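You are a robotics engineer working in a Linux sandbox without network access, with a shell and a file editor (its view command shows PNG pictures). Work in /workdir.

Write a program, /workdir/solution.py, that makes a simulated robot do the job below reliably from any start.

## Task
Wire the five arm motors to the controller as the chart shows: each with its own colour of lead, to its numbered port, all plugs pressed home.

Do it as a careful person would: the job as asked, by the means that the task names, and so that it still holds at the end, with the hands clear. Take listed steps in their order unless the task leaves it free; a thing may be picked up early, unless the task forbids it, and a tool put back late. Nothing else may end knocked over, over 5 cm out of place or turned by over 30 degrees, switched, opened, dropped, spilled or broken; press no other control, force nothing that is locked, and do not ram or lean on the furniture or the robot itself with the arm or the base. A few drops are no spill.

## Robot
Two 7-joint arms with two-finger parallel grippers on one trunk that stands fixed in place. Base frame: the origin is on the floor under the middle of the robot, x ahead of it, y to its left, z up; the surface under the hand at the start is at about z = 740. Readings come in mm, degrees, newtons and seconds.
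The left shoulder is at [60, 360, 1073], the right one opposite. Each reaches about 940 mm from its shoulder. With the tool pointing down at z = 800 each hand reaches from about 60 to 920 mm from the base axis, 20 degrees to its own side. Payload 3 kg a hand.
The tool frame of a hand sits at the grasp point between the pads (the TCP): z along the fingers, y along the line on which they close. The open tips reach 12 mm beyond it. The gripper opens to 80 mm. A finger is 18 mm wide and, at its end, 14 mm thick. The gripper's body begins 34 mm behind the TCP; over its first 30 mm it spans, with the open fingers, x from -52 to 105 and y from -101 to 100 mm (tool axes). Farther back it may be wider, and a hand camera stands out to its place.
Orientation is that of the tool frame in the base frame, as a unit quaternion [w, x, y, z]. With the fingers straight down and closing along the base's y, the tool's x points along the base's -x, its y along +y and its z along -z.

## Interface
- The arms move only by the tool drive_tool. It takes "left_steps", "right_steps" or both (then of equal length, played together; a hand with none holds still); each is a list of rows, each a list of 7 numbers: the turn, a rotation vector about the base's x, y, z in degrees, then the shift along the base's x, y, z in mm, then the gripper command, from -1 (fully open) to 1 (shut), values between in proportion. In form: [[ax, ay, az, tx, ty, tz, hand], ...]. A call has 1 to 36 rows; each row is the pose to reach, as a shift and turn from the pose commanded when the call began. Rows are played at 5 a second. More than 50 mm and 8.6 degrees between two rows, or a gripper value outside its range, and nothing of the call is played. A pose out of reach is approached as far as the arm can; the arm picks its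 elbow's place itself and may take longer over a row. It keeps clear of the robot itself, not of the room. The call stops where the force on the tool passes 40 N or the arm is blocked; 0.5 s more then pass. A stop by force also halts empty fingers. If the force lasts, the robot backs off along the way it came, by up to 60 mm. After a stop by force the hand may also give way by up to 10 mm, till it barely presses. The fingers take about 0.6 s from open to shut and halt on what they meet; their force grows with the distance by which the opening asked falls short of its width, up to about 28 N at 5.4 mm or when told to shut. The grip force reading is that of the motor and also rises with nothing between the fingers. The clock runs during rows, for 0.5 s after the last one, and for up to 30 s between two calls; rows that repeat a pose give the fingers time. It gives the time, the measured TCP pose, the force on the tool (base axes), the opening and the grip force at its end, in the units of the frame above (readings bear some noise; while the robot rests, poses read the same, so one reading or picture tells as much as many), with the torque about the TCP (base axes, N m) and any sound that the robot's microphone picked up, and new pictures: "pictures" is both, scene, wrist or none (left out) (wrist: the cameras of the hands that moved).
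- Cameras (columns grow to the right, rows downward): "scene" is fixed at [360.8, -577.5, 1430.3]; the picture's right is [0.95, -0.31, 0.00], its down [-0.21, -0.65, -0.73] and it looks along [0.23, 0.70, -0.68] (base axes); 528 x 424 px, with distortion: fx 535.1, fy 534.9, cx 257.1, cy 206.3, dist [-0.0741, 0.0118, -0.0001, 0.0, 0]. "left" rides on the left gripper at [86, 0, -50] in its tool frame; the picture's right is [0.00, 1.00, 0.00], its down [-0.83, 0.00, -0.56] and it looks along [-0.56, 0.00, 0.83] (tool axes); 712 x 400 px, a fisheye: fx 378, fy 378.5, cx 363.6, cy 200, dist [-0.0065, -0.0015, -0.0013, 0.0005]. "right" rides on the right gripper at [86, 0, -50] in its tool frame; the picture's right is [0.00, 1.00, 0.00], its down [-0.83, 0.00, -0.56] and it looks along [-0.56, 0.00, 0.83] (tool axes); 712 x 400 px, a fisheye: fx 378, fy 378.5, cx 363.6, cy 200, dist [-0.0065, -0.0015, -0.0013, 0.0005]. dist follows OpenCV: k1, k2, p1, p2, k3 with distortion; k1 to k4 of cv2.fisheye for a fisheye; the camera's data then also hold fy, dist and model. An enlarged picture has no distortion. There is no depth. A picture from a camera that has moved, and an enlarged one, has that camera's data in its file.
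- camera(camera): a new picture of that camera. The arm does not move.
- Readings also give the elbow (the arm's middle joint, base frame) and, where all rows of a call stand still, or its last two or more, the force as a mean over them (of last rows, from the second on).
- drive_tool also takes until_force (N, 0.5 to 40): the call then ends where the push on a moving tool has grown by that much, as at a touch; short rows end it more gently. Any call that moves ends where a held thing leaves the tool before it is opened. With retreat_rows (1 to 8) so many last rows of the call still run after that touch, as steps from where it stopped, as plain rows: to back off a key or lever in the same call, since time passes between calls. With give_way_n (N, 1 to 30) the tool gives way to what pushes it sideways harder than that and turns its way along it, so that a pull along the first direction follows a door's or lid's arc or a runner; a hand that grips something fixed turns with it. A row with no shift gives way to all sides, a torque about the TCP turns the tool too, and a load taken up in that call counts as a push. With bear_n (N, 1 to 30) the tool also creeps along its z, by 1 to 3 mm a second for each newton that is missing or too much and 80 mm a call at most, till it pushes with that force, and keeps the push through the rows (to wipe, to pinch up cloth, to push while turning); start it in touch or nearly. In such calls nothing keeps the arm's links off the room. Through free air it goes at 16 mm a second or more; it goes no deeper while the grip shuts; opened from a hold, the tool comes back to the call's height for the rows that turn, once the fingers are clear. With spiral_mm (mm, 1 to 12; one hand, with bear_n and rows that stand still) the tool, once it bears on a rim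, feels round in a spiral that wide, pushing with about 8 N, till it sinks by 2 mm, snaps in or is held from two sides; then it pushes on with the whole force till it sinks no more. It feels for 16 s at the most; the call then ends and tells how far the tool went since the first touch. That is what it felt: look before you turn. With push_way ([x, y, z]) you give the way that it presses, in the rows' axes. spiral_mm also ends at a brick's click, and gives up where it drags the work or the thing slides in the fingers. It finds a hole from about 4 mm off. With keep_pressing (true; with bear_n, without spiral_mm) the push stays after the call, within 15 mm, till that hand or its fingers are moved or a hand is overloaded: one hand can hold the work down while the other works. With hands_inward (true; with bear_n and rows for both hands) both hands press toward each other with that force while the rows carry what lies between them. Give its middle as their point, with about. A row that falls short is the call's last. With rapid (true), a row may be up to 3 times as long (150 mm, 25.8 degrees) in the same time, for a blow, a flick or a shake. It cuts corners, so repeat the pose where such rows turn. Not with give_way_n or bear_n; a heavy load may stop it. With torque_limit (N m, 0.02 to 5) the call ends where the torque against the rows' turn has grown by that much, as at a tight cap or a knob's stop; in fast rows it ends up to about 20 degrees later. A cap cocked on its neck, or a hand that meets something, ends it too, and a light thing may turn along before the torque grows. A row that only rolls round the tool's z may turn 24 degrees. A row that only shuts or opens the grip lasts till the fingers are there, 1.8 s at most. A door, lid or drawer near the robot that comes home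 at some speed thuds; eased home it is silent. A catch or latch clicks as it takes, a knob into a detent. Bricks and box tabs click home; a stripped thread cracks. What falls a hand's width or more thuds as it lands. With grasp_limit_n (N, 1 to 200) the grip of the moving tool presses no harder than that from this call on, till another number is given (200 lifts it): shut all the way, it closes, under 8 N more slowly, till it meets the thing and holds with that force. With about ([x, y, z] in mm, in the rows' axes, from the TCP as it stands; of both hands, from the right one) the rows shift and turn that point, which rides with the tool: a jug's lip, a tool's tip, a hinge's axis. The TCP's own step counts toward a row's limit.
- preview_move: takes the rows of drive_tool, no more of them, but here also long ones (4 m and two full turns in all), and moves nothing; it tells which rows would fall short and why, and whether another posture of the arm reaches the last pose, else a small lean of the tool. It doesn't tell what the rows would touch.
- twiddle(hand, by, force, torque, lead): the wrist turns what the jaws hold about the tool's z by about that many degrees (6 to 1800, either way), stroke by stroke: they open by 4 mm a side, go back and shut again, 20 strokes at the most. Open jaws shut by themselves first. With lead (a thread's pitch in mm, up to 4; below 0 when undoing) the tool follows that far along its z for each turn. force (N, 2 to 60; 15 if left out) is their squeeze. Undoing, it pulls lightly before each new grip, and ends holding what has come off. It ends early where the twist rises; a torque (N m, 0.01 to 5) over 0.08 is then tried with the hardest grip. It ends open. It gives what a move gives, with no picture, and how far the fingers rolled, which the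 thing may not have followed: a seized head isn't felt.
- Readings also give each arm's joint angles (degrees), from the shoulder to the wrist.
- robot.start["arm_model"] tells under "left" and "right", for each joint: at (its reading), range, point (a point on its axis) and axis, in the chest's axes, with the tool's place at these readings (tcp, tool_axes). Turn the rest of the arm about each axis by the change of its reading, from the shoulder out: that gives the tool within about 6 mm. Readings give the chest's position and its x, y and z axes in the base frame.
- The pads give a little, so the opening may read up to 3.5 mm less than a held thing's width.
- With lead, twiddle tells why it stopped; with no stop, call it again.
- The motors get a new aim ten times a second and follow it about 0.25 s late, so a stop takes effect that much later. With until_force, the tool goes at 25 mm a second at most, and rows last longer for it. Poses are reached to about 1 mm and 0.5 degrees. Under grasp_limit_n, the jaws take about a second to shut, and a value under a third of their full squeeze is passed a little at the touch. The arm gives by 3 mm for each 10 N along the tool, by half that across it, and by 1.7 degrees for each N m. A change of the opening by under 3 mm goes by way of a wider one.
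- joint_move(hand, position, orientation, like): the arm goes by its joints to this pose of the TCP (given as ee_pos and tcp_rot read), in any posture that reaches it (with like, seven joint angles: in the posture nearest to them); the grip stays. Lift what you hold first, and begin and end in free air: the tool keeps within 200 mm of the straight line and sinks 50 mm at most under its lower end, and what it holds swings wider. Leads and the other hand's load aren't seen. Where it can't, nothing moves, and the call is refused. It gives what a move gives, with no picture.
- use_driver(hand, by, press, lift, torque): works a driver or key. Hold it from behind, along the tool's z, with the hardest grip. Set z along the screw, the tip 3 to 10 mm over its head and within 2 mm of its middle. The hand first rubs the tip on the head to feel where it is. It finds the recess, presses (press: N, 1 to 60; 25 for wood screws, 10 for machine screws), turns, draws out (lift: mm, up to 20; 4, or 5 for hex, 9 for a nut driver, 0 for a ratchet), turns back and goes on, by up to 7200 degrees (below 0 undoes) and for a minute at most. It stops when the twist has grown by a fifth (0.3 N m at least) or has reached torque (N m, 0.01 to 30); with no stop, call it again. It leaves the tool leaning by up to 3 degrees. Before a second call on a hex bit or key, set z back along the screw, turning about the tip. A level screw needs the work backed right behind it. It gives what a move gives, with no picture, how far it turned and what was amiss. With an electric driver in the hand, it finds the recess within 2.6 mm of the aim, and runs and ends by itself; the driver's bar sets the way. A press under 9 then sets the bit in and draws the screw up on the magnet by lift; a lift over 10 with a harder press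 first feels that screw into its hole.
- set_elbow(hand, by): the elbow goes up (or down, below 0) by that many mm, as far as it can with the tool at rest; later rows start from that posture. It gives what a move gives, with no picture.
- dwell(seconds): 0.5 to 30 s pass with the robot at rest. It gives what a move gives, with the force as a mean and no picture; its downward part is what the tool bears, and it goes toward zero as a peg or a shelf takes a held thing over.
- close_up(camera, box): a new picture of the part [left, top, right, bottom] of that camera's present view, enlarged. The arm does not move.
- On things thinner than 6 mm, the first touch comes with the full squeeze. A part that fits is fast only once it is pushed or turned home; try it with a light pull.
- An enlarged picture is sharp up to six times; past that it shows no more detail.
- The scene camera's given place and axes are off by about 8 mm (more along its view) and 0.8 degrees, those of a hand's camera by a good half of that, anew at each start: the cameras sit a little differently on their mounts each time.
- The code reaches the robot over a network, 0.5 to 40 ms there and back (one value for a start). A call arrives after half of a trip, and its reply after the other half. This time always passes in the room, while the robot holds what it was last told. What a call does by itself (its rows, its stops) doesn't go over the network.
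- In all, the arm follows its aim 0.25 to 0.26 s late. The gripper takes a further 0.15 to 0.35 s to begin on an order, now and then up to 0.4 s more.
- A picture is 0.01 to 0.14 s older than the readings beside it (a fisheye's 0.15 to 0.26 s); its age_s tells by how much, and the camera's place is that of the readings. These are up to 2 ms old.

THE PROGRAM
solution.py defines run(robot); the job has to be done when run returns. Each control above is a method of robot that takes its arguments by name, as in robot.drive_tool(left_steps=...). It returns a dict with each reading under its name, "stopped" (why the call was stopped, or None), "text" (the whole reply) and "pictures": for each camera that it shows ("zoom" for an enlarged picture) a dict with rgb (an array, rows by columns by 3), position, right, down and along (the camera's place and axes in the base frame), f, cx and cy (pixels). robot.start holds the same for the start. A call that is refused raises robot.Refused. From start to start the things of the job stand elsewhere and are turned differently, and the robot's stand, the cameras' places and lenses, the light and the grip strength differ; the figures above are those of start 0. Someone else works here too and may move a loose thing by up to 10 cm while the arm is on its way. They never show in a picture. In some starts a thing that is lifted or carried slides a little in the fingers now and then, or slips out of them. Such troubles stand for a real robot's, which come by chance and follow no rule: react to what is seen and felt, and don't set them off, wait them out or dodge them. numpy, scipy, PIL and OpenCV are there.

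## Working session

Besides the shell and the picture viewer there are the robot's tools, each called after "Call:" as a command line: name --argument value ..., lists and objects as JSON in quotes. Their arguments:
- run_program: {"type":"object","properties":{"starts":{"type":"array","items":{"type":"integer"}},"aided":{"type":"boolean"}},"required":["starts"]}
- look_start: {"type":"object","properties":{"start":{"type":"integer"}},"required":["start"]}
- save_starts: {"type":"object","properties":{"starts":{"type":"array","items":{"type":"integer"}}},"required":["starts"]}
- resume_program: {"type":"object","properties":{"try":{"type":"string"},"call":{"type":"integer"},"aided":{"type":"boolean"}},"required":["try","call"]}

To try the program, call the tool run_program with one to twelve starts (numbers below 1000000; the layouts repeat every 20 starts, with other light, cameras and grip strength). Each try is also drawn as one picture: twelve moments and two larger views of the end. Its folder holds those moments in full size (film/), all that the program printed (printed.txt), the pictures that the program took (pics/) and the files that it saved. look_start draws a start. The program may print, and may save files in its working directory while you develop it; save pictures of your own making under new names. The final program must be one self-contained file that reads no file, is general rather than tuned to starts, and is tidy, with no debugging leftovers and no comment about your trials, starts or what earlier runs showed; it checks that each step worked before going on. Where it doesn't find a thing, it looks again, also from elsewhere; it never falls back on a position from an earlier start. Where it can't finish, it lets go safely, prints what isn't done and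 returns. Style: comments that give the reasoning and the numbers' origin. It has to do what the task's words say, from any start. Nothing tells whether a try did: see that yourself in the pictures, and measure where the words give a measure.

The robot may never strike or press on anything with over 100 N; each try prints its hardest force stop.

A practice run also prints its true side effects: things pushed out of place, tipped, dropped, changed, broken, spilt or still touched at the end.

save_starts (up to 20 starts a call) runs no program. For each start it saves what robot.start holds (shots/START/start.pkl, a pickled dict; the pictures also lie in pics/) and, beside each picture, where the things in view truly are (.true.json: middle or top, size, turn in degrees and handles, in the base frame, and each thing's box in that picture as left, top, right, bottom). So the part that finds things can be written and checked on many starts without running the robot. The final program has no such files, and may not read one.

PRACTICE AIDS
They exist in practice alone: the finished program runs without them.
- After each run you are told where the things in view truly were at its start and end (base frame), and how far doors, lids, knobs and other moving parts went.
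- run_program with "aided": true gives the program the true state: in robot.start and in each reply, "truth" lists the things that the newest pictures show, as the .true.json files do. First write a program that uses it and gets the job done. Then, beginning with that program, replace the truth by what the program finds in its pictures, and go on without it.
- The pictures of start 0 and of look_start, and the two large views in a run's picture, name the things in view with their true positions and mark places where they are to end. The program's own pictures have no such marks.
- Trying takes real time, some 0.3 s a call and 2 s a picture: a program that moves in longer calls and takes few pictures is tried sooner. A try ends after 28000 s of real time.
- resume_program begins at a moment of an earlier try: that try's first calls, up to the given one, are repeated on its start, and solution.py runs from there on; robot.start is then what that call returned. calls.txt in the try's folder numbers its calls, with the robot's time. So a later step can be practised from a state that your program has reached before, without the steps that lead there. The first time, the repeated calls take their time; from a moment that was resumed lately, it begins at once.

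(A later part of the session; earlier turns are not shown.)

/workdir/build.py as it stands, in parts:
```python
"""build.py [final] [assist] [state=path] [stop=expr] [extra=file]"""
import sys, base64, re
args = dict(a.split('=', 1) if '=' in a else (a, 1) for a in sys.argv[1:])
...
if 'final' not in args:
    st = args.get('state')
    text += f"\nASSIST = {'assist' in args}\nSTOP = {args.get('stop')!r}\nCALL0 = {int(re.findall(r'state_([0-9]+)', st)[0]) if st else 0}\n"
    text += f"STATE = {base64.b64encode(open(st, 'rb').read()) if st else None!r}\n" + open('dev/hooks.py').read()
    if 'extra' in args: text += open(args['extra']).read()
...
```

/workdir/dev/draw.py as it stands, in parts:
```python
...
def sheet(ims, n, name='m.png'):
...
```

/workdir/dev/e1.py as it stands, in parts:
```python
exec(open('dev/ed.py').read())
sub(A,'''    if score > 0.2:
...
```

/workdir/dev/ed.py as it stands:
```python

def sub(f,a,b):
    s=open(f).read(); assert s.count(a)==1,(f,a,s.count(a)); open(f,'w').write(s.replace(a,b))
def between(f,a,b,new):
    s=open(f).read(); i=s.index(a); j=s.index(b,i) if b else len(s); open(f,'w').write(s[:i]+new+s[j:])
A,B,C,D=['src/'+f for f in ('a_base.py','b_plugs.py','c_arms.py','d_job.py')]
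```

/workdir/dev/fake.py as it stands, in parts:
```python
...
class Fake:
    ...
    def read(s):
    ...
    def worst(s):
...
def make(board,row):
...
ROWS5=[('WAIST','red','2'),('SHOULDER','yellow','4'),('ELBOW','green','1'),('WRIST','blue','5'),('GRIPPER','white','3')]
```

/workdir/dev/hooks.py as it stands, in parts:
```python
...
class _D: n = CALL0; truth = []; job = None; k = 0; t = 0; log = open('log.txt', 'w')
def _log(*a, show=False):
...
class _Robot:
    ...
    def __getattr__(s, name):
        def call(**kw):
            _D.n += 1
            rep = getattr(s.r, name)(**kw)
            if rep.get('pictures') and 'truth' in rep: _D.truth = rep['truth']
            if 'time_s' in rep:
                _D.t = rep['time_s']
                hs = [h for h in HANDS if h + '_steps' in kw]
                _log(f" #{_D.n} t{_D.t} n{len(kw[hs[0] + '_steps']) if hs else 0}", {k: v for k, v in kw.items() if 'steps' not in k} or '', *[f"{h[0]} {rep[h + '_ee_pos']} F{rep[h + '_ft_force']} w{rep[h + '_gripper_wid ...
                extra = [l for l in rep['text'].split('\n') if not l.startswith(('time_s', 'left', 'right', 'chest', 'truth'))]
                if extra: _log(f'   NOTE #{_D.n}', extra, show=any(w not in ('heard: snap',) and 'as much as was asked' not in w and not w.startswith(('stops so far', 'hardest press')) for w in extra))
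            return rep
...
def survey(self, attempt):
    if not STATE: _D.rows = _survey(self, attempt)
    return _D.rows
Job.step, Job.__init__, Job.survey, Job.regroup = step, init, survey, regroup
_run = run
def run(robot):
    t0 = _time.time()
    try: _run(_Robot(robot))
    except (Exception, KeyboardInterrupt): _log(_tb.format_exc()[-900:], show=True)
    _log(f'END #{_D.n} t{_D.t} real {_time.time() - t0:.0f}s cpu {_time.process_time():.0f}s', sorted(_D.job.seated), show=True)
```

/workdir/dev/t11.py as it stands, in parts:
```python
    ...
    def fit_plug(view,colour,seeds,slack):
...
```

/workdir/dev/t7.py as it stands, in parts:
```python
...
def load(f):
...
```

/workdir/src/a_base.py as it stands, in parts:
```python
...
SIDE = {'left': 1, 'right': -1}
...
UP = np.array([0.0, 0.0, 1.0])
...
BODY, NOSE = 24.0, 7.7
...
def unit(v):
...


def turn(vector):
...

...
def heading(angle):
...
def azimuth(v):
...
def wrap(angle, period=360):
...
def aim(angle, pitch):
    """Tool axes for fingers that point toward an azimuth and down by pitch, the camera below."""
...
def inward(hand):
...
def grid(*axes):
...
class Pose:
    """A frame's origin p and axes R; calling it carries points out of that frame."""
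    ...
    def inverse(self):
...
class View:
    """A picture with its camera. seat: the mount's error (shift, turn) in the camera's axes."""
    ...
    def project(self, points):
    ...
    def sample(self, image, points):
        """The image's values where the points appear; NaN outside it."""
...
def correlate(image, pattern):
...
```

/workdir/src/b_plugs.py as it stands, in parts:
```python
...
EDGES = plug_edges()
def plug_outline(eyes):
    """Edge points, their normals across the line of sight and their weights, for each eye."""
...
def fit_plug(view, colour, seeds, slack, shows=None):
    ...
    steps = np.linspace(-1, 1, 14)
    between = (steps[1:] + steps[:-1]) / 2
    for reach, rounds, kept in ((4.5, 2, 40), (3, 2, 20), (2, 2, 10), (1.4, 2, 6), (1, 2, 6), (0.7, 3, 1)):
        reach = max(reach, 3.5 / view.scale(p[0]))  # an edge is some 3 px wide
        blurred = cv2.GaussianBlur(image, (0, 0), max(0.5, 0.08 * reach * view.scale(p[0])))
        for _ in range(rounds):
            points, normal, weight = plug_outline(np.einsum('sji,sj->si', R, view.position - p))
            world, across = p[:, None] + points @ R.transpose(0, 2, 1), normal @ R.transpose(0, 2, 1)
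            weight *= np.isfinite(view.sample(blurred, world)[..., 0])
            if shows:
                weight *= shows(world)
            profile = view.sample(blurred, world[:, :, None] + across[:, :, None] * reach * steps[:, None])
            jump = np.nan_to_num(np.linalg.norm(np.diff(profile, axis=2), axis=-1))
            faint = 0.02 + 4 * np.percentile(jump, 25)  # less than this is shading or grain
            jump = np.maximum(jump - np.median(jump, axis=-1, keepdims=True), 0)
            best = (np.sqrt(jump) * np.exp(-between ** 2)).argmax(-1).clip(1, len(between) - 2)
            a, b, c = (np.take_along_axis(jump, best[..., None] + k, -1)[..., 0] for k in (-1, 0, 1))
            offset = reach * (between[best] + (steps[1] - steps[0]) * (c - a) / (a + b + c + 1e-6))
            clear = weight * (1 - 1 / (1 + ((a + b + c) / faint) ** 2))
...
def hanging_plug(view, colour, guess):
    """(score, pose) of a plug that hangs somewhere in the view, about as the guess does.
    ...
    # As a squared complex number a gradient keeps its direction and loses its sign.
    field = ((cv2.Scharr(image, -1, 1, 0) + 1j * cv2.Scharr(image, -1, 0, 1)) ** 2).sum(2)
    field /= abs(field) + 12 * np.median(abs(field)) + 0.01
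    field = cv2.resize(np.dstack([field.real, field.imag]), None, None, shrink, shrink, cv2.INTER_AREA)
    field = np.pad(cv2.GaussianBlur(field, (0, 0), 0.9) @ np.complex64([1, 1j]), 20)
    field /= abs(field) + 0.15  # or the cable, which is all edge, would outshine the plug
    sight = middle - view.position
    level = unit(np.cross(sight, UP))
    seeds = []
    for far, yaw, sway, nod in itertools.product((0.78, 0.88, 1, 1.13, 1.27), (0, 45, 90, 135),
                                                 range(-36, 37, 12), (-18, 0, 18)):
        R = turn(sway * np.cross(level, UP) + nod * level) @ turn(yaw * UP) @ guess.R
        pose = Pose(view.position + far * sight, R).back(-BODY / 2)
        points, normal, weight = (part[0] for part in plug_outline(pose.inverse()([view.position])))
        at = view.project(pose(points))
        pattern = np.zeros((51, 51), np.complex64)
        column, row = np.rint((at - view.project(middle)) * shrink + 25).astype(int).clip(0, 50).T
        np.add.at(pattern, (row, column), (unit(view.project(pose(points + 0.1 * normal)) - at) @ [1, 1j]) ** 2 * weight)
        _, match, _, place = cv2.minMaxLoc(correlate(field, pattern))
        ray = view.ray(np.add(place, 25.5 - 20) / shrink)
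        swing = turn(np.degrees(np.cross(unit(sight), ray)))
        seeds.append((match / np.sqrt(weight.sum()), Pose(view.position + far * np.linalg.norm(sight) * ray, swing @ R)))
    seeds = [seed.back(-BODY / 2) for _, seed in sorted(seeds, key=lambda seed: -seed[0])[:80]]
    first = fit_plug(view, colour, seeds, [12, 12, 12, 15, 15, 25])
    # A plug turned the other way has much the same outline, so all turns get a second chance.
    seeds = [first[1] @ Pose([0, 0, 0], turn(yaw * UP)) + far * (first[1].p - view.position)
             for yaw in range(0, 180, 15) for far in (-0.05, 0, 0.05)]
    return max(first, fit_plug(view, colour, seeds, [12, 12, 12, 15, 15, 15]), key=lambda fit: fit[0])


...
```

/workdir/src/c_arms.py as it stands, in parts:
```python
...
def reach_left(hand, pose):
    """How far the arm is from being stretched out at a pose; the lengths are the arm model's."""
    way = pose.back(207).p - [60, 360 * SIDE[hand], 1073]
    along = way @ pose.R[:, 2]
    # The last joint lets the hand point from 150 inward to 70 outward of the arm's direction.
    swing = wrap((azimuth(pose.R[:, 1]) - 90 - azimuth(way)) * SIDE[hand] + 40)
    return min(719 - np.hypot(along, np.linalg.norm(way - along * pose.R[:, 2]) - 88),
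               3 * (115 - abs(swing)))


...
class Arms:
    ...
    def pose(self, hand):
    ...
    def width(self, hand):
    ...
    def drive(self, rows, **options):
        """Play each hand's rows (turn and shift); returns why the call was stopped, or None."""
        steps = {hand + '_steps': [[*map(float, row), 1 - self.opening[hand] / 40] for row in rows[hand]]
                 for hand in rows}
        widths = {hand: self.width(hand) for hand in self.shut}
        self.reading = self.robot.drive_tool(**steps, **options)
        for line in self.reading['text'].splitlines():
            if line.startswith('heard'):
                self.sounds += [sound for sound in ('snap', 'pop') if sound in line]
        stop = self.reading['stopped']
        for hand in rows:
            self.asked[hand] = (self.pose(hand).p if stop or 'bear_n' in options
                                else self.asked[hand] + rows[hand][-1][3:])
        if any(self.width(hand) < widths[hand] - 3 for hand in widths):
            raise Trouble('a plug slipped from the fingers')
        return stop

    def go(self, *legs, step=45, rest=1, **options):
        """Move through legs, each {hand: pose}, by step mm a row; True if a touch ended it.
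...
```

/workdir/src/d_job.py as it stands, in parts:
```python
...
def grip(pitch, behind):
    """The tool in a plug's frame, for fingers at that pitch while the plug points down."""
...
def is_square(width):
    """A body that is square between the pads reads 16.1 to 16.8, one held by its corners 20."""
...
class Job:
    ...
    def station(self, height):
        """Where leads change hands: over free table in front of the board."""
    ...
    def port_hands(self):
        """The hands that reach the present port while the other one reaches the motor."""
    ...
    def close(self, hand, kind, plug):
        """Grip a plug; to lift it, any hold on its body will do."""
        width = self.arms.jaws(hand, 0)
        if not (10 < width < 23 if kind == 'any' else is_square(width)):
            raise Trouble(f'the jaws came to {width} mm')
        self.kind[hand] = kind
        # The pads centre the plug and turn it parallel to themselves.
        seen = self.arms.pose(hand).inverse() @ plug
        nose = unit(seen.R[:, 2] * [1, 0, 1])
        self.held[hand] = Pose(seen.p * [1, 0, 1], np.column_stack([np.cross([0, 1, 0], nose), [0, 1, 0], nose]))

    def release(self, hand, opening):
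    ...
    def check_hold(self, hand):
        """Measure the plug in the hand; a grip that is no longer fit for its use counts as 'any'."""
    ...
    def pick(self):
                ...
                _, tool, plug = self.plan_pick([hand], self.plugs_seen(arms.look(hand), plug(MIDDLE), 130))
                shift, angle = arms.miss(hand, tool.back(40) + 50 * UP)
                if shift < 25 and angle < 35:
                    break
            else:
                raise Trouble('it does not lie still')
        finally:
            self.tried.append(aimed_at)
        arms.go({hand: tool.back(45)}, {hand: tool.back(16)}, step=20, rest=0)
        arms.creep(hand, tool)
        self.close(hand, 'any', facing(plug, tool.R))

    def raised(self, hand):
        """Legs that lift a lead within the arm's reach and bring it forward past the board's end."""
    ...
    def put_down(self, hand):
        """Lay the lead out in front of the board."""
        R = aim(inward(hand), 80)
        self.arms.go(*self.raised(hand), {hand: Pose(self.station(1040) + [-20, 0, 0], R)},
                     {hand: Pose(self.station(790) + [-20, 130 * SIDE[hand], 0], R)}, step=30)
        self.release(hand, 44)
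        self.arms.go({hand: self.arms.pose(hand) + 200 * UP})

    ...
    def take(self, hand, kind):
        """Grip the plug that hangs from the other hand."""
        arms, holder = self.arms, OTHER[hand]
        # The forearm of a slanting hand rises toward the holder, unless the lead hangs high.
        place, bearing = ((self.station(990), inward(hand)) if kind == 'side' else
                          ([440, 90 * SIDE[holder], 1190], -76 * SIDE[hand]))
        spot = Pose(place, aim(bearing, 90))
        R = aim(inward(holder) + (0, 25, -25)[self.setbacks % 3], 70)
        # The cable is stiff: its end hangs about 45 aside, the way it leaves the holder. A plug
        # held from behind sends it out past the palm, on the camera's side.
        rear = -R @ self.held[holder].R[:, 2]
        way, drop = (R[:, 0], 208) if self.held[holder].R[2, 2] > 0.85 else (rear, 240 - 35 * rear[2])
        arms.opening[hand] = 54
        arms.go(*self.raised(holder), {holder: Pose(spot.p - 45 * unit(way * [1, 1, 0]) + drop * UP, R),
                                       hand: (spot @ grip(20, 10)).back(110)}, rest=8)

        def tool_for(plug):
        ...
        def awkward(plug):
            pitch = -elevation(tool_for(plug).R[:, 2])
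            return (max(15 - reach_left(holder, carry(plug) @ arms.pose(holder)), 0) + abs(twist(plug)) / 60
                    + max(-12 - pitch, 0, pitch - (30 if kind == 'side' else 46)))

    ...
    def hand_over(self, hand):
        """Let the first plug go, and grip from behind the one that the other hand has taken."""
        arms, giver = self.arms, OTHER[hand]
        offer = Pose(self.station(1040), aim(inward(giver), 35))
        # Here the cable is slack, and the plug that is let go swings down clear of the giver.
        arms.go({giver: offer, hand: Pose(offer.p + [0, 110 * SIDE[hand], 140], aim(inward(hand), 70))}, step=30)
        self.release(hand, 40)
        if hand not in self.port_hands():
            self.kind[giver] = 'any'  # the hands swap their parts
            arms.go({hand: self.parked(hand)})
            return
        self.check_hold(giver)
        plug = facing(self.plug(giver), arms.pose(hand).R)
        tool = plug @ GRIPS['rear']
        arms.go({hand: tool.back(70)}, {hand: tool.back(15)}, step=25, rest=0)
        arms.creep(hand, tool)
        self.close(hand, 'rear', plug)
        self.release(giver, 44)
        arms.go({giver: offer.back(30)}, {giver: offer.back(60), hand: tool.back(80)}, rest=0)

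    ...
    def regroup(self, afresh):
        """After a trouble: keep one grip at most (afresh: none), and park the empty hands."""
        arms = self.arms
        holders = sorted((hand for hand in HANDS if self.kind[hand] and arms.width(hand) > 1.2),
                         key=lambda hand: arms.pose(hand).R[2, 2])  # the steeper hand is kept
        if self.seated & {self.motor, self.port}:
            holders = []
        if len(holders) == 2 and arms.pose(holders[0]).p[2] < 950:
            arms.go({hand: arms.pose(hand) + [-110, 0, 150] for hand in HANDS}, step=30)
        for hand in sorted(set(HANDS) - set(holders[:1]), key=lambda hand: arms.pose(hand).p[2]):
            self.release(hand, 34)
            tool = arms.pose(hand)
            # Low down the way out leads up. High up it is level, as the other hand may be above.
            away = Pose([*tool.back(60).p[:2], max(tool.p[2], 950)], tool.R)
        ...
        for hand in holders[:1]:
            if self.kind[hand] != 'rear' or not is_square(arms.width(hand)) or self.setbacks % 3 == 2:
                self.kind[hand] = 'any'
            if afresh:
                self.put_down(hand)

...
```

```bash
cd /workdir && cat > /tmp/e.py <<'EOF'
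exec(open('dev/ed.py').read())
sub(C,'''    # The last joint lets the hand point from 150 inward to 70 outward of the arm's direction.
    swing = wrap((azimuth(pose.R[:, 1]) - 90 - azimuth(way)) * SIDE[hand] + 40)
    return min(719 - np.hypot(along, np.linalg.norm(way - along * pose.R[:, 2]) - 88),
               3 * (115 - abs(swing)))''','''    # The last joint lets the hand point from 209 inward to 119 outward of the arm's direction;
    # 10 of that are kept for a hand that leans.
    swing = wrap((azimuth(pose.R[:, 1]) - 90 - azimuth(way)) * SIDE[hand] + 45)
    return min(719 - np.hypot(along, np.linalg.norm(way - along * pose.R[:, 2]) - 88),
               3 * (154 - abs(swing)))''')
EOF
python3 /tmp/e.py; cat > /tmp/t.py <<'EOF'
exec(open('dev/fake.py').read())
for pitch in (100,):
  print('pitch',pitch)
  for way in (range(90,260,20),range(90,-90,-20)):
    r,j=make((580,0),ROWS5[0]); arms=j.arms; spot=j.station(990); out=[]
    for inw in way:
        R=aim(-inw,pitch); H=Pose(spot+45*unit(R[:,0]*[1,1,0])+250*UP,R); o=[]
        try:
            for wp,roll,back in ((20,0,110),(30,0,50),(0,0,0),(20,35,50),(20,-35,50),(0,0,65)):
                Tk=Pose(spot,aim(90,wp)@turn(roll*UP)).back(back)
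                arms.go({'left':H,'right':Tk}); o.append(r.log[-1][0])
            print(inw,'q',r.q['left'].round().astype(int),o[:5],'reach',round(reach_left('left',H)))
        except (RuntimeError,Trouble) as e: print(inw,str(e)[:30]); break
print('swap')
for gy,gz,gp,hy,hz,hp in ((40,1080,80,110,1120,60),(50,1080,80,110,1120,60),(50,1100,90,110,1120,55),(60,1100,90,100,1100,50)):
  o=[]
  for inw,pitch in ((90,70),(10,70),(170,70),(220,70),(90,100),(10,100),(170,100)):
    r,j=make((580,0),ROWS5[0]); arms=j.arms; spot=j.station(990)
    try:
        R=aim(-inw,pitch); arms.go({'left':Pose(spot+45*unit(R[:,0]*[1,1,0])*np.sign(pitch-85)+250*UP,R),'right':Pose(spot,aim(90,0))}); r.log=[]
        arms.go({'right':Pose(j.station(gz)+[0,-gy,0],aim(90,gp)),'left':Pose(j.station(hz)+[0,hy,0],aim(-90,hp))}); w=r.worst()
        R=aim(90,100); arms.go({'right':Pose(spot+45*unit(R[:,0]*[1,1,0])+240*UP,R),'left':(Pose(spot,aim(-90,90))@grip(20,10)).back(110)}); o.append(w+'>'+r.worst())
    except (RuntimeError,Trouble) as e: o.append(str(e)[:20])
  print(gy,gz,gp,hy,hz,hp,o)
EOF
python3 /tmp/t.py
```

```text
pitch 100
90 q [ 42  -6   0 100  -7  93 -48] [197, 108, 178, 154, 154] reach 139
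110 q [ 43  -6  -1 100  -9  90 -68] [197, 108, 178, 155, 155] reach 141
130 q [ 43  -5  -2 100 -10  85 -87] [189, 109, 177, 147, 147] reach 142
150 q [  44   -5   -2  100  -10   81 -107] [160, 87, 161, 121, 121] reach 143
170 q [  45   -4   -3  101   -8   78 -127] [136, 61, 135, 99, 99] reach 143
190 q [  46   -4   -4  101   -6   75 -147] [120, 42, 117, 84, 84] reach 143
210 q [  47   -4   -4  101   -3   73 -167] [117, 34, 110, 83, 83] reach 94
230 q [  47   -4   -4  101    1   73 -187] [128, 42, 106, 94, 94] reach 35
250 q [  48   -4   -5  101    4   74 -207] [113, 57, 114, 91, 91] reach -24
90 q [ 42  -6   0 100  -7  93 -48] [197, 108, 178, 154, 154] reach 139
70 q [ 42  -6   1  99  -5  96 -28] [197, 108, 169, 155, 155] reach 138
50 q [41 -6  1 99 -1 97 -8] [187, 98, 141, 150, 150] reach 137
30 q [41 -6  2 99  2 97 13] [159, 71, 119, 122, 122] reach 137
10 q [40 -6  3 99  6 95 33] [135, 49, 107, 100, 100] reach 138
-10 q [ 39  -6   4 100   8  92  53] [120, 35, 108, 85, 85] reach 140
-30 q [ 39  -6   5 100  10  89  73] [117, 37, 110, 82, 82] reach 106
-50 q [ 38  -5   5 100  11  84  93] [129, 52, 85, 87, 87] reach 46
-70 q [ 37  -5   6 100  10  80 112] [110, 35, 83, 68, 68] reach -14
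swap
40 1080 80 110 1120 60 ['73bb@6/249>87bb@1/243', '53hb@6/250>87bb@1/243', '66hb@4/250>87bb@1/243', '53hb@7/251>87bb@1/243', '90bb@14/250>87bb@1/243', '58hb@7/250>87bb@1/243', '86bb@7/250>87bb@1/243']
50 1080 80 110 1120 60 ['77bb@6/249>96bb@1/243', '57hb@6/250>96bb@1/243', '69hb@4/250>96bb@1/243', '56hb@7/252>96bb@1/243', '100bb@12/250>96bb@1/243', '62hb@7/250>96bb@1/243', '89hb@4/250>96bb@1/243']
50 1100 90 110 1120 55 ['70bb@6/249>90bb@0/243', '45hb@6/250>90bb@0/243', '61hb@4/250>90bb@0/243', '46hb@7/251>90bb@0/243', '89bb@13/250>90bb@0/243', '49hb@7/250>90bb@0/243', '83hb@4/250>90bb@0/243']
60 1100 90 100 1100 50 ['72bb@6/249>95bb@0/243', '47hb@5/249>95bb@0/243', '60hb@4/249>95bb@0/243', '46hb@7/251>95bb@0/243', '90bb@12/250>95bb@0/243', '52hb@7/250>95bb@0/243', '82hb@4/250>95bb@0/243']
```

```bash
cd /workdir && cat > /tmp/e.py <<'EOF'
exec(open('dev/ed.py').read())
sub(D,'''        R = aim(inward(holder) + (0, 25, -25)[self.setbacks % 3], 70)
''','''        # A cable keeps some of a sharp bend, so the holder leans the way that lowers the plug's rear.
        R = aim(inward(holder) + (0, 25, -25)[self.setbacks % 3], 100 if self.held[holder].R[0, 2] > 0.7 else 70)
''')
sub(D,"+ max(-12 - pitch, 0, pitch - (30 if kind == 'side' else 46)))","+ 4 * max(-12 - pitch, 0, pitch - (30 if kind == 'side' else 44)))")
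between(D,"        offer = Pose(self.station(1040)","        self.check_hold(giver)",'''        if hand not in self.port_hands():
            # The hands swap their parts. Side by side, they bend the cable least.
            arms.go({giver: Pose(self.station(1100) + [0, 50 * SIDE[giver], 0], aim(inward(giver), 90)),
                     hand: Pose(self.station(1120) + [0, 110 * SIDE[hand], 0], aim(inward(hand), 55))}, step=30)
            self.kind[giver] = 'any'
            return self.release(hand, 40)
        offer = Pose(self.station(1040), aim(inward(giver), 35))
        # Here the cable is slack, and the plug that is let go swings down clear of the giver.
        arms.go({giver: offer, hand: Pose(offer.p + [0, 110 * SIDE[hand], 140], aim(inward(hand), 70))}, step=30)
        self.release(hand, 40)
''')
sub(D," or not is_square(arms.width(hand)) or self.setbacks % 3 == 2:"," or not is_square(arms.width(hand)):")
sub(D,"10 < width < 23 if kind == 'any'","10 < width < 30 if kind == 'any'")
sub(D,'''        arms.go({hand: tool.back(45)}, {hand: tool.back(16)}, step=20, rest=0)
''','''        arms.go({hand: tool.back(55)}, {hand: tool.back(30)}, step=20, rest=0)
''')
sub(D,'''        self.arms.go(*self.raised(hand), {hand: Pose(self.station(1040) + [-20, 0, 0], R)},
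                     {hand: Pose(self.station(790) + [-20, 130 * SIDE[hand], 0], R)}, step=30)
''','''        # Dragged farther than it is lowered, the cable cannot curl up.
        self.arms.go(*self.raised(hand), {hand: Pose(self.station(1040) + [0, -130 * SIDE[hand], 0], R)},
                     {hand: Pose(self.station(780) + [0, 170 * SIDE[hand], 0], R)}, step=30)
''')
sub(C,'''        widths = {hand: self.width(hand) for hand in self.shut}
''','''        gripping = [hand for hand in self.shut if self.width(hand) > 10]
''')
sub(C,"if any(self.width(hand) < widths[hand] - 3 for hand in widths):","if any(self.width(hand) < 10 for hand in gripping):")
EOF
python3 /tmp/e.py; cat dev/t11.py; ls runs/*/*_hang_*.pkl | wc -l; time python3 dev/t11.py
```

```text
import sys
src=open('src/a_base.py').read()+open('src/b_plugs.py').read()
for a,b in zip(sys.argv[1::2],sys.argv[2::2]):
    assert a in src,a; src=src.replace(a,b)
exec(src); exec(open('dev/draw.py').read())
def load(f):
    d=pickle.load(open(f,'rb')); d['view']=View(d['picture'],d['seats'][d['hand']]); return d
E=[];_fit=fit_plug; ranks=[]
for f in sorted(f for f in glob.glob('runs/0*/*hang*.pkl') if int(f[5:8])>=11):
    if '016_start20/027' in f or '018_start20/023' in f: continue
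    d=load(f); v=d['view']; g=d['guess']; g=Pose(*g) if isinstance(g,tuple) else Pose(g,aim(inward(d['hand']),90)).back(-12)
    T=[t for t in d['truth'] if t['name']==d['colour']+' plug']
    if not T: continue
    t=min(T,key=lambda t:np.linalg.norm(g.p-t['centre'])); sight=unit(t['centre']-v.position)
    def fit_plug(view,colour,seeds,slack):
        if len(seeds)>40: ranks.append(sum(np.linalg.norm(np.cross(s([0,0,-8])-t['centre'],sight))<6 and abs((s([0,0,-8])-t['centre'])@sight)<20 for s in seeds))
        return _fit(view,colour,seeds,slack)
    s,q=hanging_plug(v,d['colour'],g); e=q([0,0,-8])-t['centre']
    E.append((s,e@sight,np.linalg.norm(np.cross(e,sight)),wrap(azimuth(q.R[:,1])-t['yaw'],180),np.degrees(np.arccos(-q.R[2,2]))-t.get('tilt',0),COLOURS.index(d['colour']),np.linalg.norm(t['centre']-v.position)))
    if s<.55 or np.linalg.norm(e)>12: print('BAD',f,np.array(E[-1]))
E=np.array(E); print('good seeds',np.sort(ranks)[:10],'min score',np.sort(E[:,0])[:4].round(2).tolist())
for c in set(E[:,5]):
  for near in (1,0):
    e=E[(E[:,5]==c)&((E[:,6]<165)==near)]; print(COLOURS[int(c)],'near' if near else 'far',len(e),'score %.2f depth %.1f+-%.1f lat %.1f yaw %.1f tilt %.1f'%(e[:,0].mean(),e[:,1].mean(),e[:,1].std(),np.median(e[:,2]),np.sqrt((e[:,3]**2).mean()),np.sqrt((e[:,4]**2).mean())))
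99
BAD runs/022_start23/023_hang_yellow.pkl [  0.8   0.2  40.    0.5  -3.8   1.  218.1]
BAD runs/022_start26/147_hang_white.pkl [  0.7 -34.3  17.6   2.5   5.3   4.  187.1]
BAD runs/022_start26/174_hang_white.pkl [  0.5 -26.2  94.9  75.1 -19.5   4.  184.6]
BAD runs/022_start26/176_hang_white.pkl [  0.5 -39.8  99.  -13.7 -19.5   4.  104. ]
good seeds [0 0 0 3 4 5 5 7 7 7] min score [0.48, 0.54, 0.6, 0.61]
yellow near 27 score 0.70 depth 4.0+-1.9 lat 0.8 yaw 1.7 tilt 3.1
yellow far 10 score 0.78 depth 3.0+-2.7 lat 1.0 yaw 6.9 tilt 2.1
green near 24 score 0.75 depth 1.2+-1.7 lat 0.4 yaw 2.4 tilt 1.8
green far 10 score 0.76 depth 1.8+-2.5 lat 0.7 yaw 3.3 tilt 2.1
white near 14 score 0.73 depth -3.0+-10.3 lat 1.1 yaw 4.0 tilt 5.4
white far 12 score 0.72 depth -3.7+-12.2 lat 1.0 yaw 21.8 tilt 6.1
real	2m37.106s
user	2m33.007s
sys	0m4.464s
```

```bash
cd /workdir && cat > /tmp/e.py <<'EOF'
exec(open('dev/ed.py').read())
between(B,"    seeds = []\n    for far, yaw, sway, nod","    first = fit_plug(",'''    poses, matches = [], []
    for far, yaw, sway, nod in itertools.product((0.78, 0.88, 1, 1.13, 1.27), (0, 45, 90, 135),
                                                 range(-36, 37, 12), (-18, 0, 18)):
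        R = turn(sway * np.cross(level, UP) + nod * level) @ turn(yaw * UP) @ guess.R
        pose = Pose(view.position + far * sight, R).back(-BODY / 2)
        points, normal, weight = (part[0] for part in plug_outline(pose.inverse()([view.position])))
        at = view.project(pose(points))
        across = unit(view.project(pose(points + 0.1 * normal)) - at) @ [1, 1j]
        pattern = np.zeros((51, 51), np.complex64)
        column, row = np.rint((at - view.project(middle)) * shrink + 25).astype(int).clip(0, 50).T
        np.add.at(pattern, (row, column), across ** 2 * weight)
        poses.append(pose)
        matches.append(correlate(field, pattern) / np.sqrt(weight.sum()))
    # A lamp or a finger may match best, so the seeds are shared out among several places.
    matches, seeds = np.array(matches), []
    pixels = grid(*map(np.arange, matches.shape[1:]))
    for share in (40, 20, 15, 10, 10):
        near = np.linalg.norm(pixels - pixels.reshape(-1, 2)[matches.max(0).argmax()], axis=-1) < 18
        for k in np.argsort(-matches[:, near].max(1))[:share]:
            ray = view.ray((pixels[near][matches[k, near].argmax(), ::-1] + 25.5 - 20) / shrink)
            swing = turn(np.degrees(np.cross(unit(sight), ray)))
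            seeds.append(Pose(view.position, swing) @ (poses[k] + -view.position))
        matches[:, near] = 0
''')
sub(B,'''            weight *= np.isfinite(view.sample(blurred, world)[..., 0])
            if shows:
''','''            if shows:
''')
EOF
python3 /tmp/e.py; (python3 dev/t11.py > /tmp/a.txt &  python3 dev/t11.py "swing = turn(np.degrees(np.cross(unit(sight), ray)))" "swing = turn(np.degrees(unit(np.cross(sight, ray))*np.arccos(min(unit(sight)@ray,1))))" > /tmp/b.txt; wait); cat /tmp/a.txt /tmp/b.txt
```

```text
BAD runs/022_start23/023_hang_yellow.pkl [  0.8   0.1  39.9   0.5  -3.9   1.  218.1]
BAD runs/022_start26/147_hang_white.pkl [  0.7 -38.9  17.1  -0.9   6.2   4.  187.1]
BAD runs/022_start26/174_hang_white.pkl [  0.4 -39.7  77.2  69.3 -24.4   4.  184.6]
BAD runs/022_start26/176_hang_white.pkl [  0.5   3.3 137.5  35.7  -0.4   4.  104. ]
good seeds [0 0 0 0 1 6 8 8 8 9] min score [0.45, 0.48, 0.61, 0.61]
yellow near 27 score 0.70 depth 3.9+-1.9 lat 0.9 yaw 2.1 tilt 2.8
yellow far 10 score 0.78 depth 2.5+-2.1 lat 1.0 yaw 8.0 tilt 1.7
green near 24 score 0.75 depth 1.4+-1.5 lat 0.4 yaw 2.1 tilt 1.6
green far 10 score 0.76 depth 1.6+-1.9 lat 0.7 yaw 2.8 tilt 2.0
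white near 14 score 0.73 depth 0.1+-1.8 lat 1.0 yaw 9.7 tilt 1.3
white far 12 score 0.71 depth -5.1+-15.4 lat 1.0 yaw 20.1 tilt 7.5
BAD runs/022_start23/023_hang_yellow.pkl [  0.8   0.4  40.    0.4  -3.6   1.  218.1]
BAD runs/022_start26/147_hang_white.pkl [  0.7 -39.   17.1   0.4   6.8   4.  187.1]
BAD runs/022_start26/174_hang_white.pkl [  0.5  16.9 116.1 -20.4 -16.8   4.  184.6]
BAD runs/022_start26/176_hang_white.pkl [  0.5  -0.5 132.9  35.2   0.4   4.  104. ]
good seeds [0 0 0 0 1 6 8 8 8 9] min score [0.46, 0.47, 0.59, 0.62]
yellow near 27 score 0.70 depth 4.0+-2.0 lat 0.8 yaw 2.1 tilt 2.8
yellow far 10 score 0.78 depth 2.6+-2.2 lat 1.0 yaw 7.7 tilt 1.9
green near 24 score 0.75 depth 1.4+-2.1 lat 0.5 yaw 2.4 tilt 2.9
green far 10 score 0.77 depth 1.4+-1.9 lat 0.7 yaw 2.9 tilt 1.8
white near 14 score 0.74 depth -0.2+-1.5 lat 1.1 yaw 9.6 tilt 1.4
white far 12 score 0.71 depth -0.5+-12.5 lat 1.0 yaw 6.3 tilt 5.5
```

```bash
cd /workdir && cat > /tmp/t.py <<'EOF'
import sys
src=open('src/a_base.py').read()+open('src/b_plugs.py').read()
src=src.replace("    pixels = grid(*map(np.arange, matches","    global M,FI; M=matches.max(0).copy(); FI=abs(field)\n    pixels = grid(*map(np.arange, matches")
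exec(src); exec(open('dev/draw.py').read())
d=pickle.load(open('runs/022_start26/174_hang_white.pkl','rb')); v=View(d['picture'],d['seats'][d['hand']]); g=Pose(*d['guess'])
s,q=hanging_plug(v,'white',g); print(s,q.p)
t=min([t for t in d['truth'] if t['name']=='white plug'],key=lambda t:np.linalg.norm(g.p-t['centre']))
seeds = [Pose(t['centre'], turn(heading(a) * t.get('tilt', 0)) @ aim(t['yaw'] - 90, 90)).back(-8) for a in range(0, 360, 30)]
s,q=fit_plug(v,'white',seeds,[3,3,3,5,5,3]); print(s,q.p,q.R[:,2], unit(q.p-v.position))
im=cv2.resize(v.rgb,(500,500)); sheet([im,np.dstack([cv2.resize((np.clip(FI[20:-20,20:-20],0,1)*255).astype(np.uint8),(500,500))]*3),cv2.applyColorMap(cv2.resize((np.clip(M/M.max(),0,1)*255).astype(np.uint8),(500,500)),cv2.COLORMAP_JET)[...,::-1]],3); print(M.max())
EOF
python3 /tmp/t.py
```

```text
0.4480512824497393 [ 449.1   50.2 1062. ]
0.570028155931562 [470.2   8.1 992.9] [-0.   0.5 -0.9] [ 0.1 -1.   0.1]
3.7807279725696072
```

View /workdir/m.png

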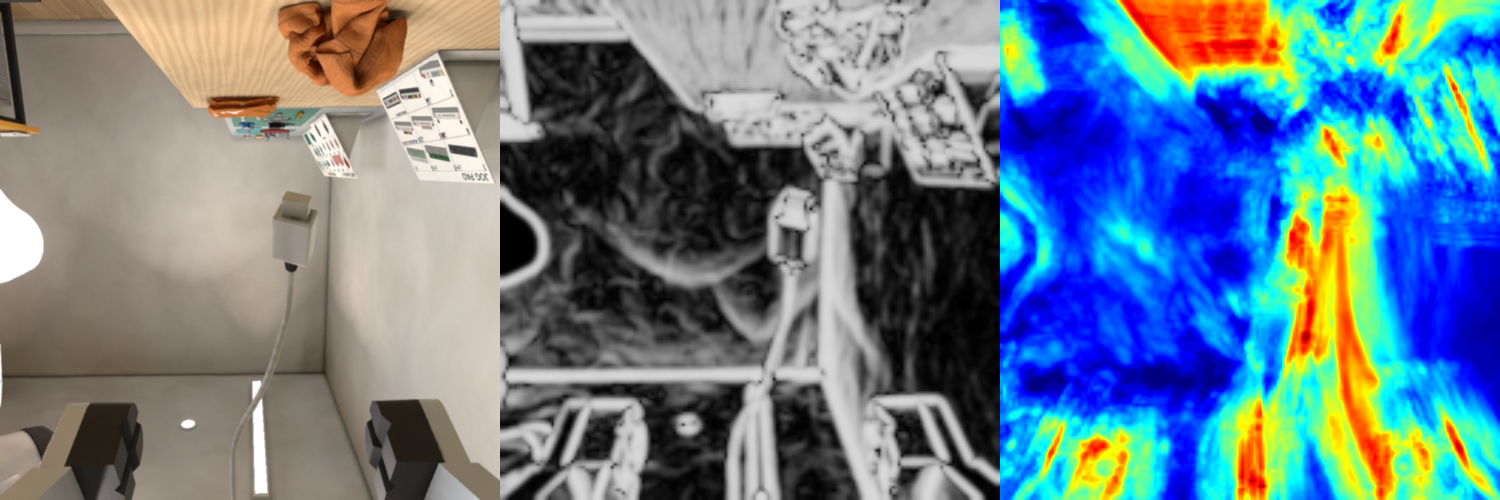

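```bash
cd /workdir && cat > dev/t12.py <<'EOF'
import sys
src=open('src/a_base.py').read()+open('src/b_plugs.py').read()
for a,b in zip(sys.argv[1::2],sys.argv[2::2]):
    a=a.replace('\\n','\n'); b=b.replace('\\n','\n'); assert a in src,a; src=src.replace(a,b)
src=src.replace("    pixels = grid(*map(np.arange, matches","    return matches.max(0), shrink\n    pixels = grid(*map(np.arange, matches")
exec(src); exec(open('dev/draw.py').read()); out=[]
for f in sorted(f for f in glob.glob('runs/0*/*hang*.pkl') if int(f[5:8])>=11):
    if any(k in f for k in ('016_start20/027','018_start20/023','022_start23/023','022_start26/147','022_start26/176')): continue
    d=pickle.load(open(f,'rb')); v=View(d['picture'],d['seats'][d['hand']]); g=d['guess']; g=Pose(*g) if isinstance(g,tuple) else Pose(g,aim(inward(d['hand']),90)).back(-12)
    T=[t for t in d['truth'] if t['name']==d['colour']+' plug']
    if not T or (d['colour']!='white' and len(out)%2 and np.random.RandomState(len(f)+int(f.split('/')[2][:3])).rand()<.7): continue
    t=min(T,key=lambda t:np.linalg.norm(g.p-t['centre'])); M,sh=hanging_plug(v,d['colour'],g)
    c=v.project(np.array(t['centre'])+[0,0,3])*sh-5.5; dist=np.linalg.norm(grid(*map(np.arange,M.shape))-c[::-1],axis=-1)
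    out.append((M[dist<7].max()/M[dist>18].max(),d['colour'][0],f[5:8]+f.split('/')[2][:3]))
out.sort(); print(len(out),'median %.2f'%np.median([o[0] for o in out]),[(round(float(a),2),b,c) for a,b,c in out[:7]])
EOF
OLD="        np.add.at(pattern, (row, column), across ** 2 * weight)\n        poses.append(pose)\n        matches.append(correlate(field, pattern) / np.sqrt(weight.sum()))"
NEW1="        parts=[]\n        for w in (weight*(EDGES[1][:,2]>0), weight*(EDGES[1][:,2]==0)):\n            pattern = np.zeros((51, 51), np.complex64)\n            np.add.at(pattern, (row, column), across ** 2 * w)\n            parts.append(correlate(field, pattern).clip(0)/np.sqrt(w.sum()))\n        poses.append(pose)\n        matches.append(np.sqrt(parts[0]*parts[1]))"
NEW2="        weight = weight*np.where(EDGES[1][:,2]>0,1,2)\n        np.add.at(pattern, (row, column), across ** 2 * weight)\n        poses.append(pose)\n        matches.append(correlate(field, pattern) / np.sqrt(weight.sum()))"
(python3 dev/t12.py > /tmp/a.txt; python3 dev/t12.py "$OLD" "$NEW2" >> /tmp/a.txt) & (python3 dev/t12.py "$OLD" "$NEW1" > /tmp/b.txt;  python3 dev/t12.py "$OLD" "$NEW1" "(-18, 0, 18)" "(-25, 0, 25)" >> /tmp/b.txt); wait; cat /tmp/a.txt /tmp/b.txt
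```

```text
51 median 1.29 [(0.83, 'w', '022163'), (0.91, 'w', '022174'), (0.92, 'w', '011022'), (0.93, 'y', '018025'), (1.0, 'w', '011040'), (1.0, 'g', '020080'), (1.03, 'w', '021217')]
51 median 1.31 [(0.92, 'y', '018025'), (0.92, 'w', '021217'), (0.93, 'w', '011022'), (0.95, 'w', '022163'), (1.02, 'w', '011040'), (1.06, 'w', '022174'), (1.07, 'y', '020025')]
51 median 1.32 [(0.82, 'w', '021217'), (0.91, 'w', '022163'), (0.91, 'y', '018025'), (0.92, 'w', '011022'), (0.98, 'w', '022174'), (1.04, 'w', '011040'), (1.05, 'g', '020080')]
51 median 1.25 [(0.89, 'w', '022163'), (0.91, 'w', '011022'), (0.91, 'y', '018025'), (0.91, 'w', '022174'), (0.98, 'w', '011040'), (0.99, 'w', '011042'), (1.02, 'g', '020080')]
```

```bash
cd /workdir && cat > /tmp/e.py <<'EOF'
exec(open('dev/ed.py').read())
sub(B,'''        np.add.at(pattern, (row, column), across ** 2 * weight)
''','''        weight = weight * (2 - EDGES[1][:, 2])  # crosswise edges tell it from cable and wood grain
        np.add.at(pattern, (row, column), across ** 2 * weight)
''')
sub(B,'''    matches, seeds = np.array(matches), []
    pixels = grid(*map(np.arange, matches.shape[1:]))
''','''    pixels, seeds = grid(*map(np.arange, matches[0].shape)), []
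    off = np.linalg.norm(pixels - view.project(middle)[::-1] * shrink + 5, axis=-1)
    matches = matches * np.exp(-(off / 110) ** 2)  # it seldom hangs over 50 from the guess
''')
EOF
python3 /tmp/e.py; sed -i "s/if s<.55 or np.linalg.norm(e)>12:/if s<.55 or np.linalg.norm(e)>12 or abs(E[-1][3])>12:/" dev/t11.py; (python3 dev/t11.py > /tmp/a.txt &  python3 dev/t11.py "(-18, 0, 18)" "(-30, -10, 10, 30)" > /tmp/b.txt; wait); cat /tmp/a.txt /tmp/b.txt
```

```text
BAD runs/018_start20/041_hang_yellow.pkl [  0.8   0.2   0.6  12.8   0.5   1.  171.8]
BAD runs/020_start20/025_hang_yellow.pkl [  0.5   9.1   1.8  -4.6   5.6   1.  127.7]
BAD runs/020_start20/040_hang_yellow.pkl [  0.7  -0.5   0.6  12.7  -0.1   1.  186.2]
BAD runs/022_start23/023_hang_yellow.pkl [  0.8   0.5  40.    0.4  -3.3   1.  218.1]
BAD runs/022_start26/147_hang_white.pkl [  0.7 -38.9  17.1  -0.9   6.2   4.  187.1]
BAD runs/022_start26/176_hang_white.pkl [  0.4 -27.5 103.6 -34.8   1.2   4.  104. ]
good seeds [ 0  0  0  6  6  9 10 11 12 12] min score [0.4, 0.53, 0.56, 0.62]
yellow near 27 score 0.70 depth 4.2+-2.3 lat 0.8 yaw 2.4 tilt 3.0
yellow far 10 score 0.78 depth 2.5+-1.9 lat 1.0 yaw 7.3 tilt 1.7
green near 24 score 0.75 depth 1.3+-1.6 lat 0.4 yaw 2.3 tilt 1.7
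green far 10 score 0.76 depth 2.0+-3.1 lat 0.7 yaw 4.0 tilt 1.7
white near 14 score 0.73 depth -2.1+-7.2 lat 1.1 yaw 9.4 tilt 1.4
white far 12 score 0.72 depth -2.1+-11.2 lat 0.9 yaw 2.2 tilt 3.0
BAD runs/020_start20/040_hang_yellow.pkl [  0.7  -0.5   0.6  13.   -0.3   1.  186.2]
BAD runs/022_start23/023_hang_yellow.pkl [  0.8   0.4  40.    0.4  -3.4   1.  218.1]
BAD runs/022_start26/147_hang_white.pkl [  0.7 -38.6  17.1  -1.1   6.    4.  187.1]
BAD runs/022_start26/176_hang_white.pkl [  0.5   2.9 137.   35.   -0.3   4.  104. ]
good seeds [ 0  0  0  4  5  5  9 10 11 11] min score [0.47, 0.56, 0.61, 0.63]
yellow near 27 score 0.70 depth 4.1+-2.0 lat 0.9 yaw 1.6 tilt 3.5
yellow far 10 score 0.77 depth 3.2+-2.3 lat 0.9 yaw 6.8 tilt 1.9
green near 24 score 0.75 depth 1.5+-2.2 lat 0.5 yaw 2.1 tilt 2.1
green far 10 score 0.76 depth 1.5+-1.7 lat 0.7 yaw 3.0 tilt 2.1
white near 14 score 0.73 depth 0.3+-1.6 lat 1.2 yaw 9.5 tilt 2.3
white far 12 score 0.72 depth -1.7+-11.4 lat 0.9 yaw 2.3 tilt 2.4
```

```bash
cd /workdir && cat > /tmp/e.py <<'EOF'
exec(open('dev/ed.py').read())
sub(B,"range(-36, 37, 12), (-18, 0, 18))","range(-36, 37, 12), range(-30, 31, 20))")
sub('build.py','''CALL0 = {int''','''ONLY = {args.get('only')!r}\\nCALL0 = {int''')
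sub('dev/hooks.py',"    return _D.rows\n","    return [r for r in _D.rows if not ONLY or r[1] in ONLY]\n")
sub('dev/hooks.py',"_run = run\n",'''_inspect = Job.inspect
def inspect(self, rows):
    _inspect(self, rows)
    if ONLY: raise KeyboardInterrupt
Job.inspect = inspect
_run = run
''')
sub('dev/hooks.py',"if not l.startswith(('time_s', 'left', 'right', 'chest', 'truth'))]","if not l.startswith(('time_s', 'left', 'right', 'chest', 'truth', 'stops so far'))]")
sub('dev/hooks.py',"    except (Exception, KeyboardInterrupt): _log","    except KeyboardInterrupt: _log('stopped by hook', show=True)\n    except Exception: _log")
EOF
python3 /tmp/e.py; python3 build.py only=white "stop=job.setbacks>3"
```

```text
(no output)
```

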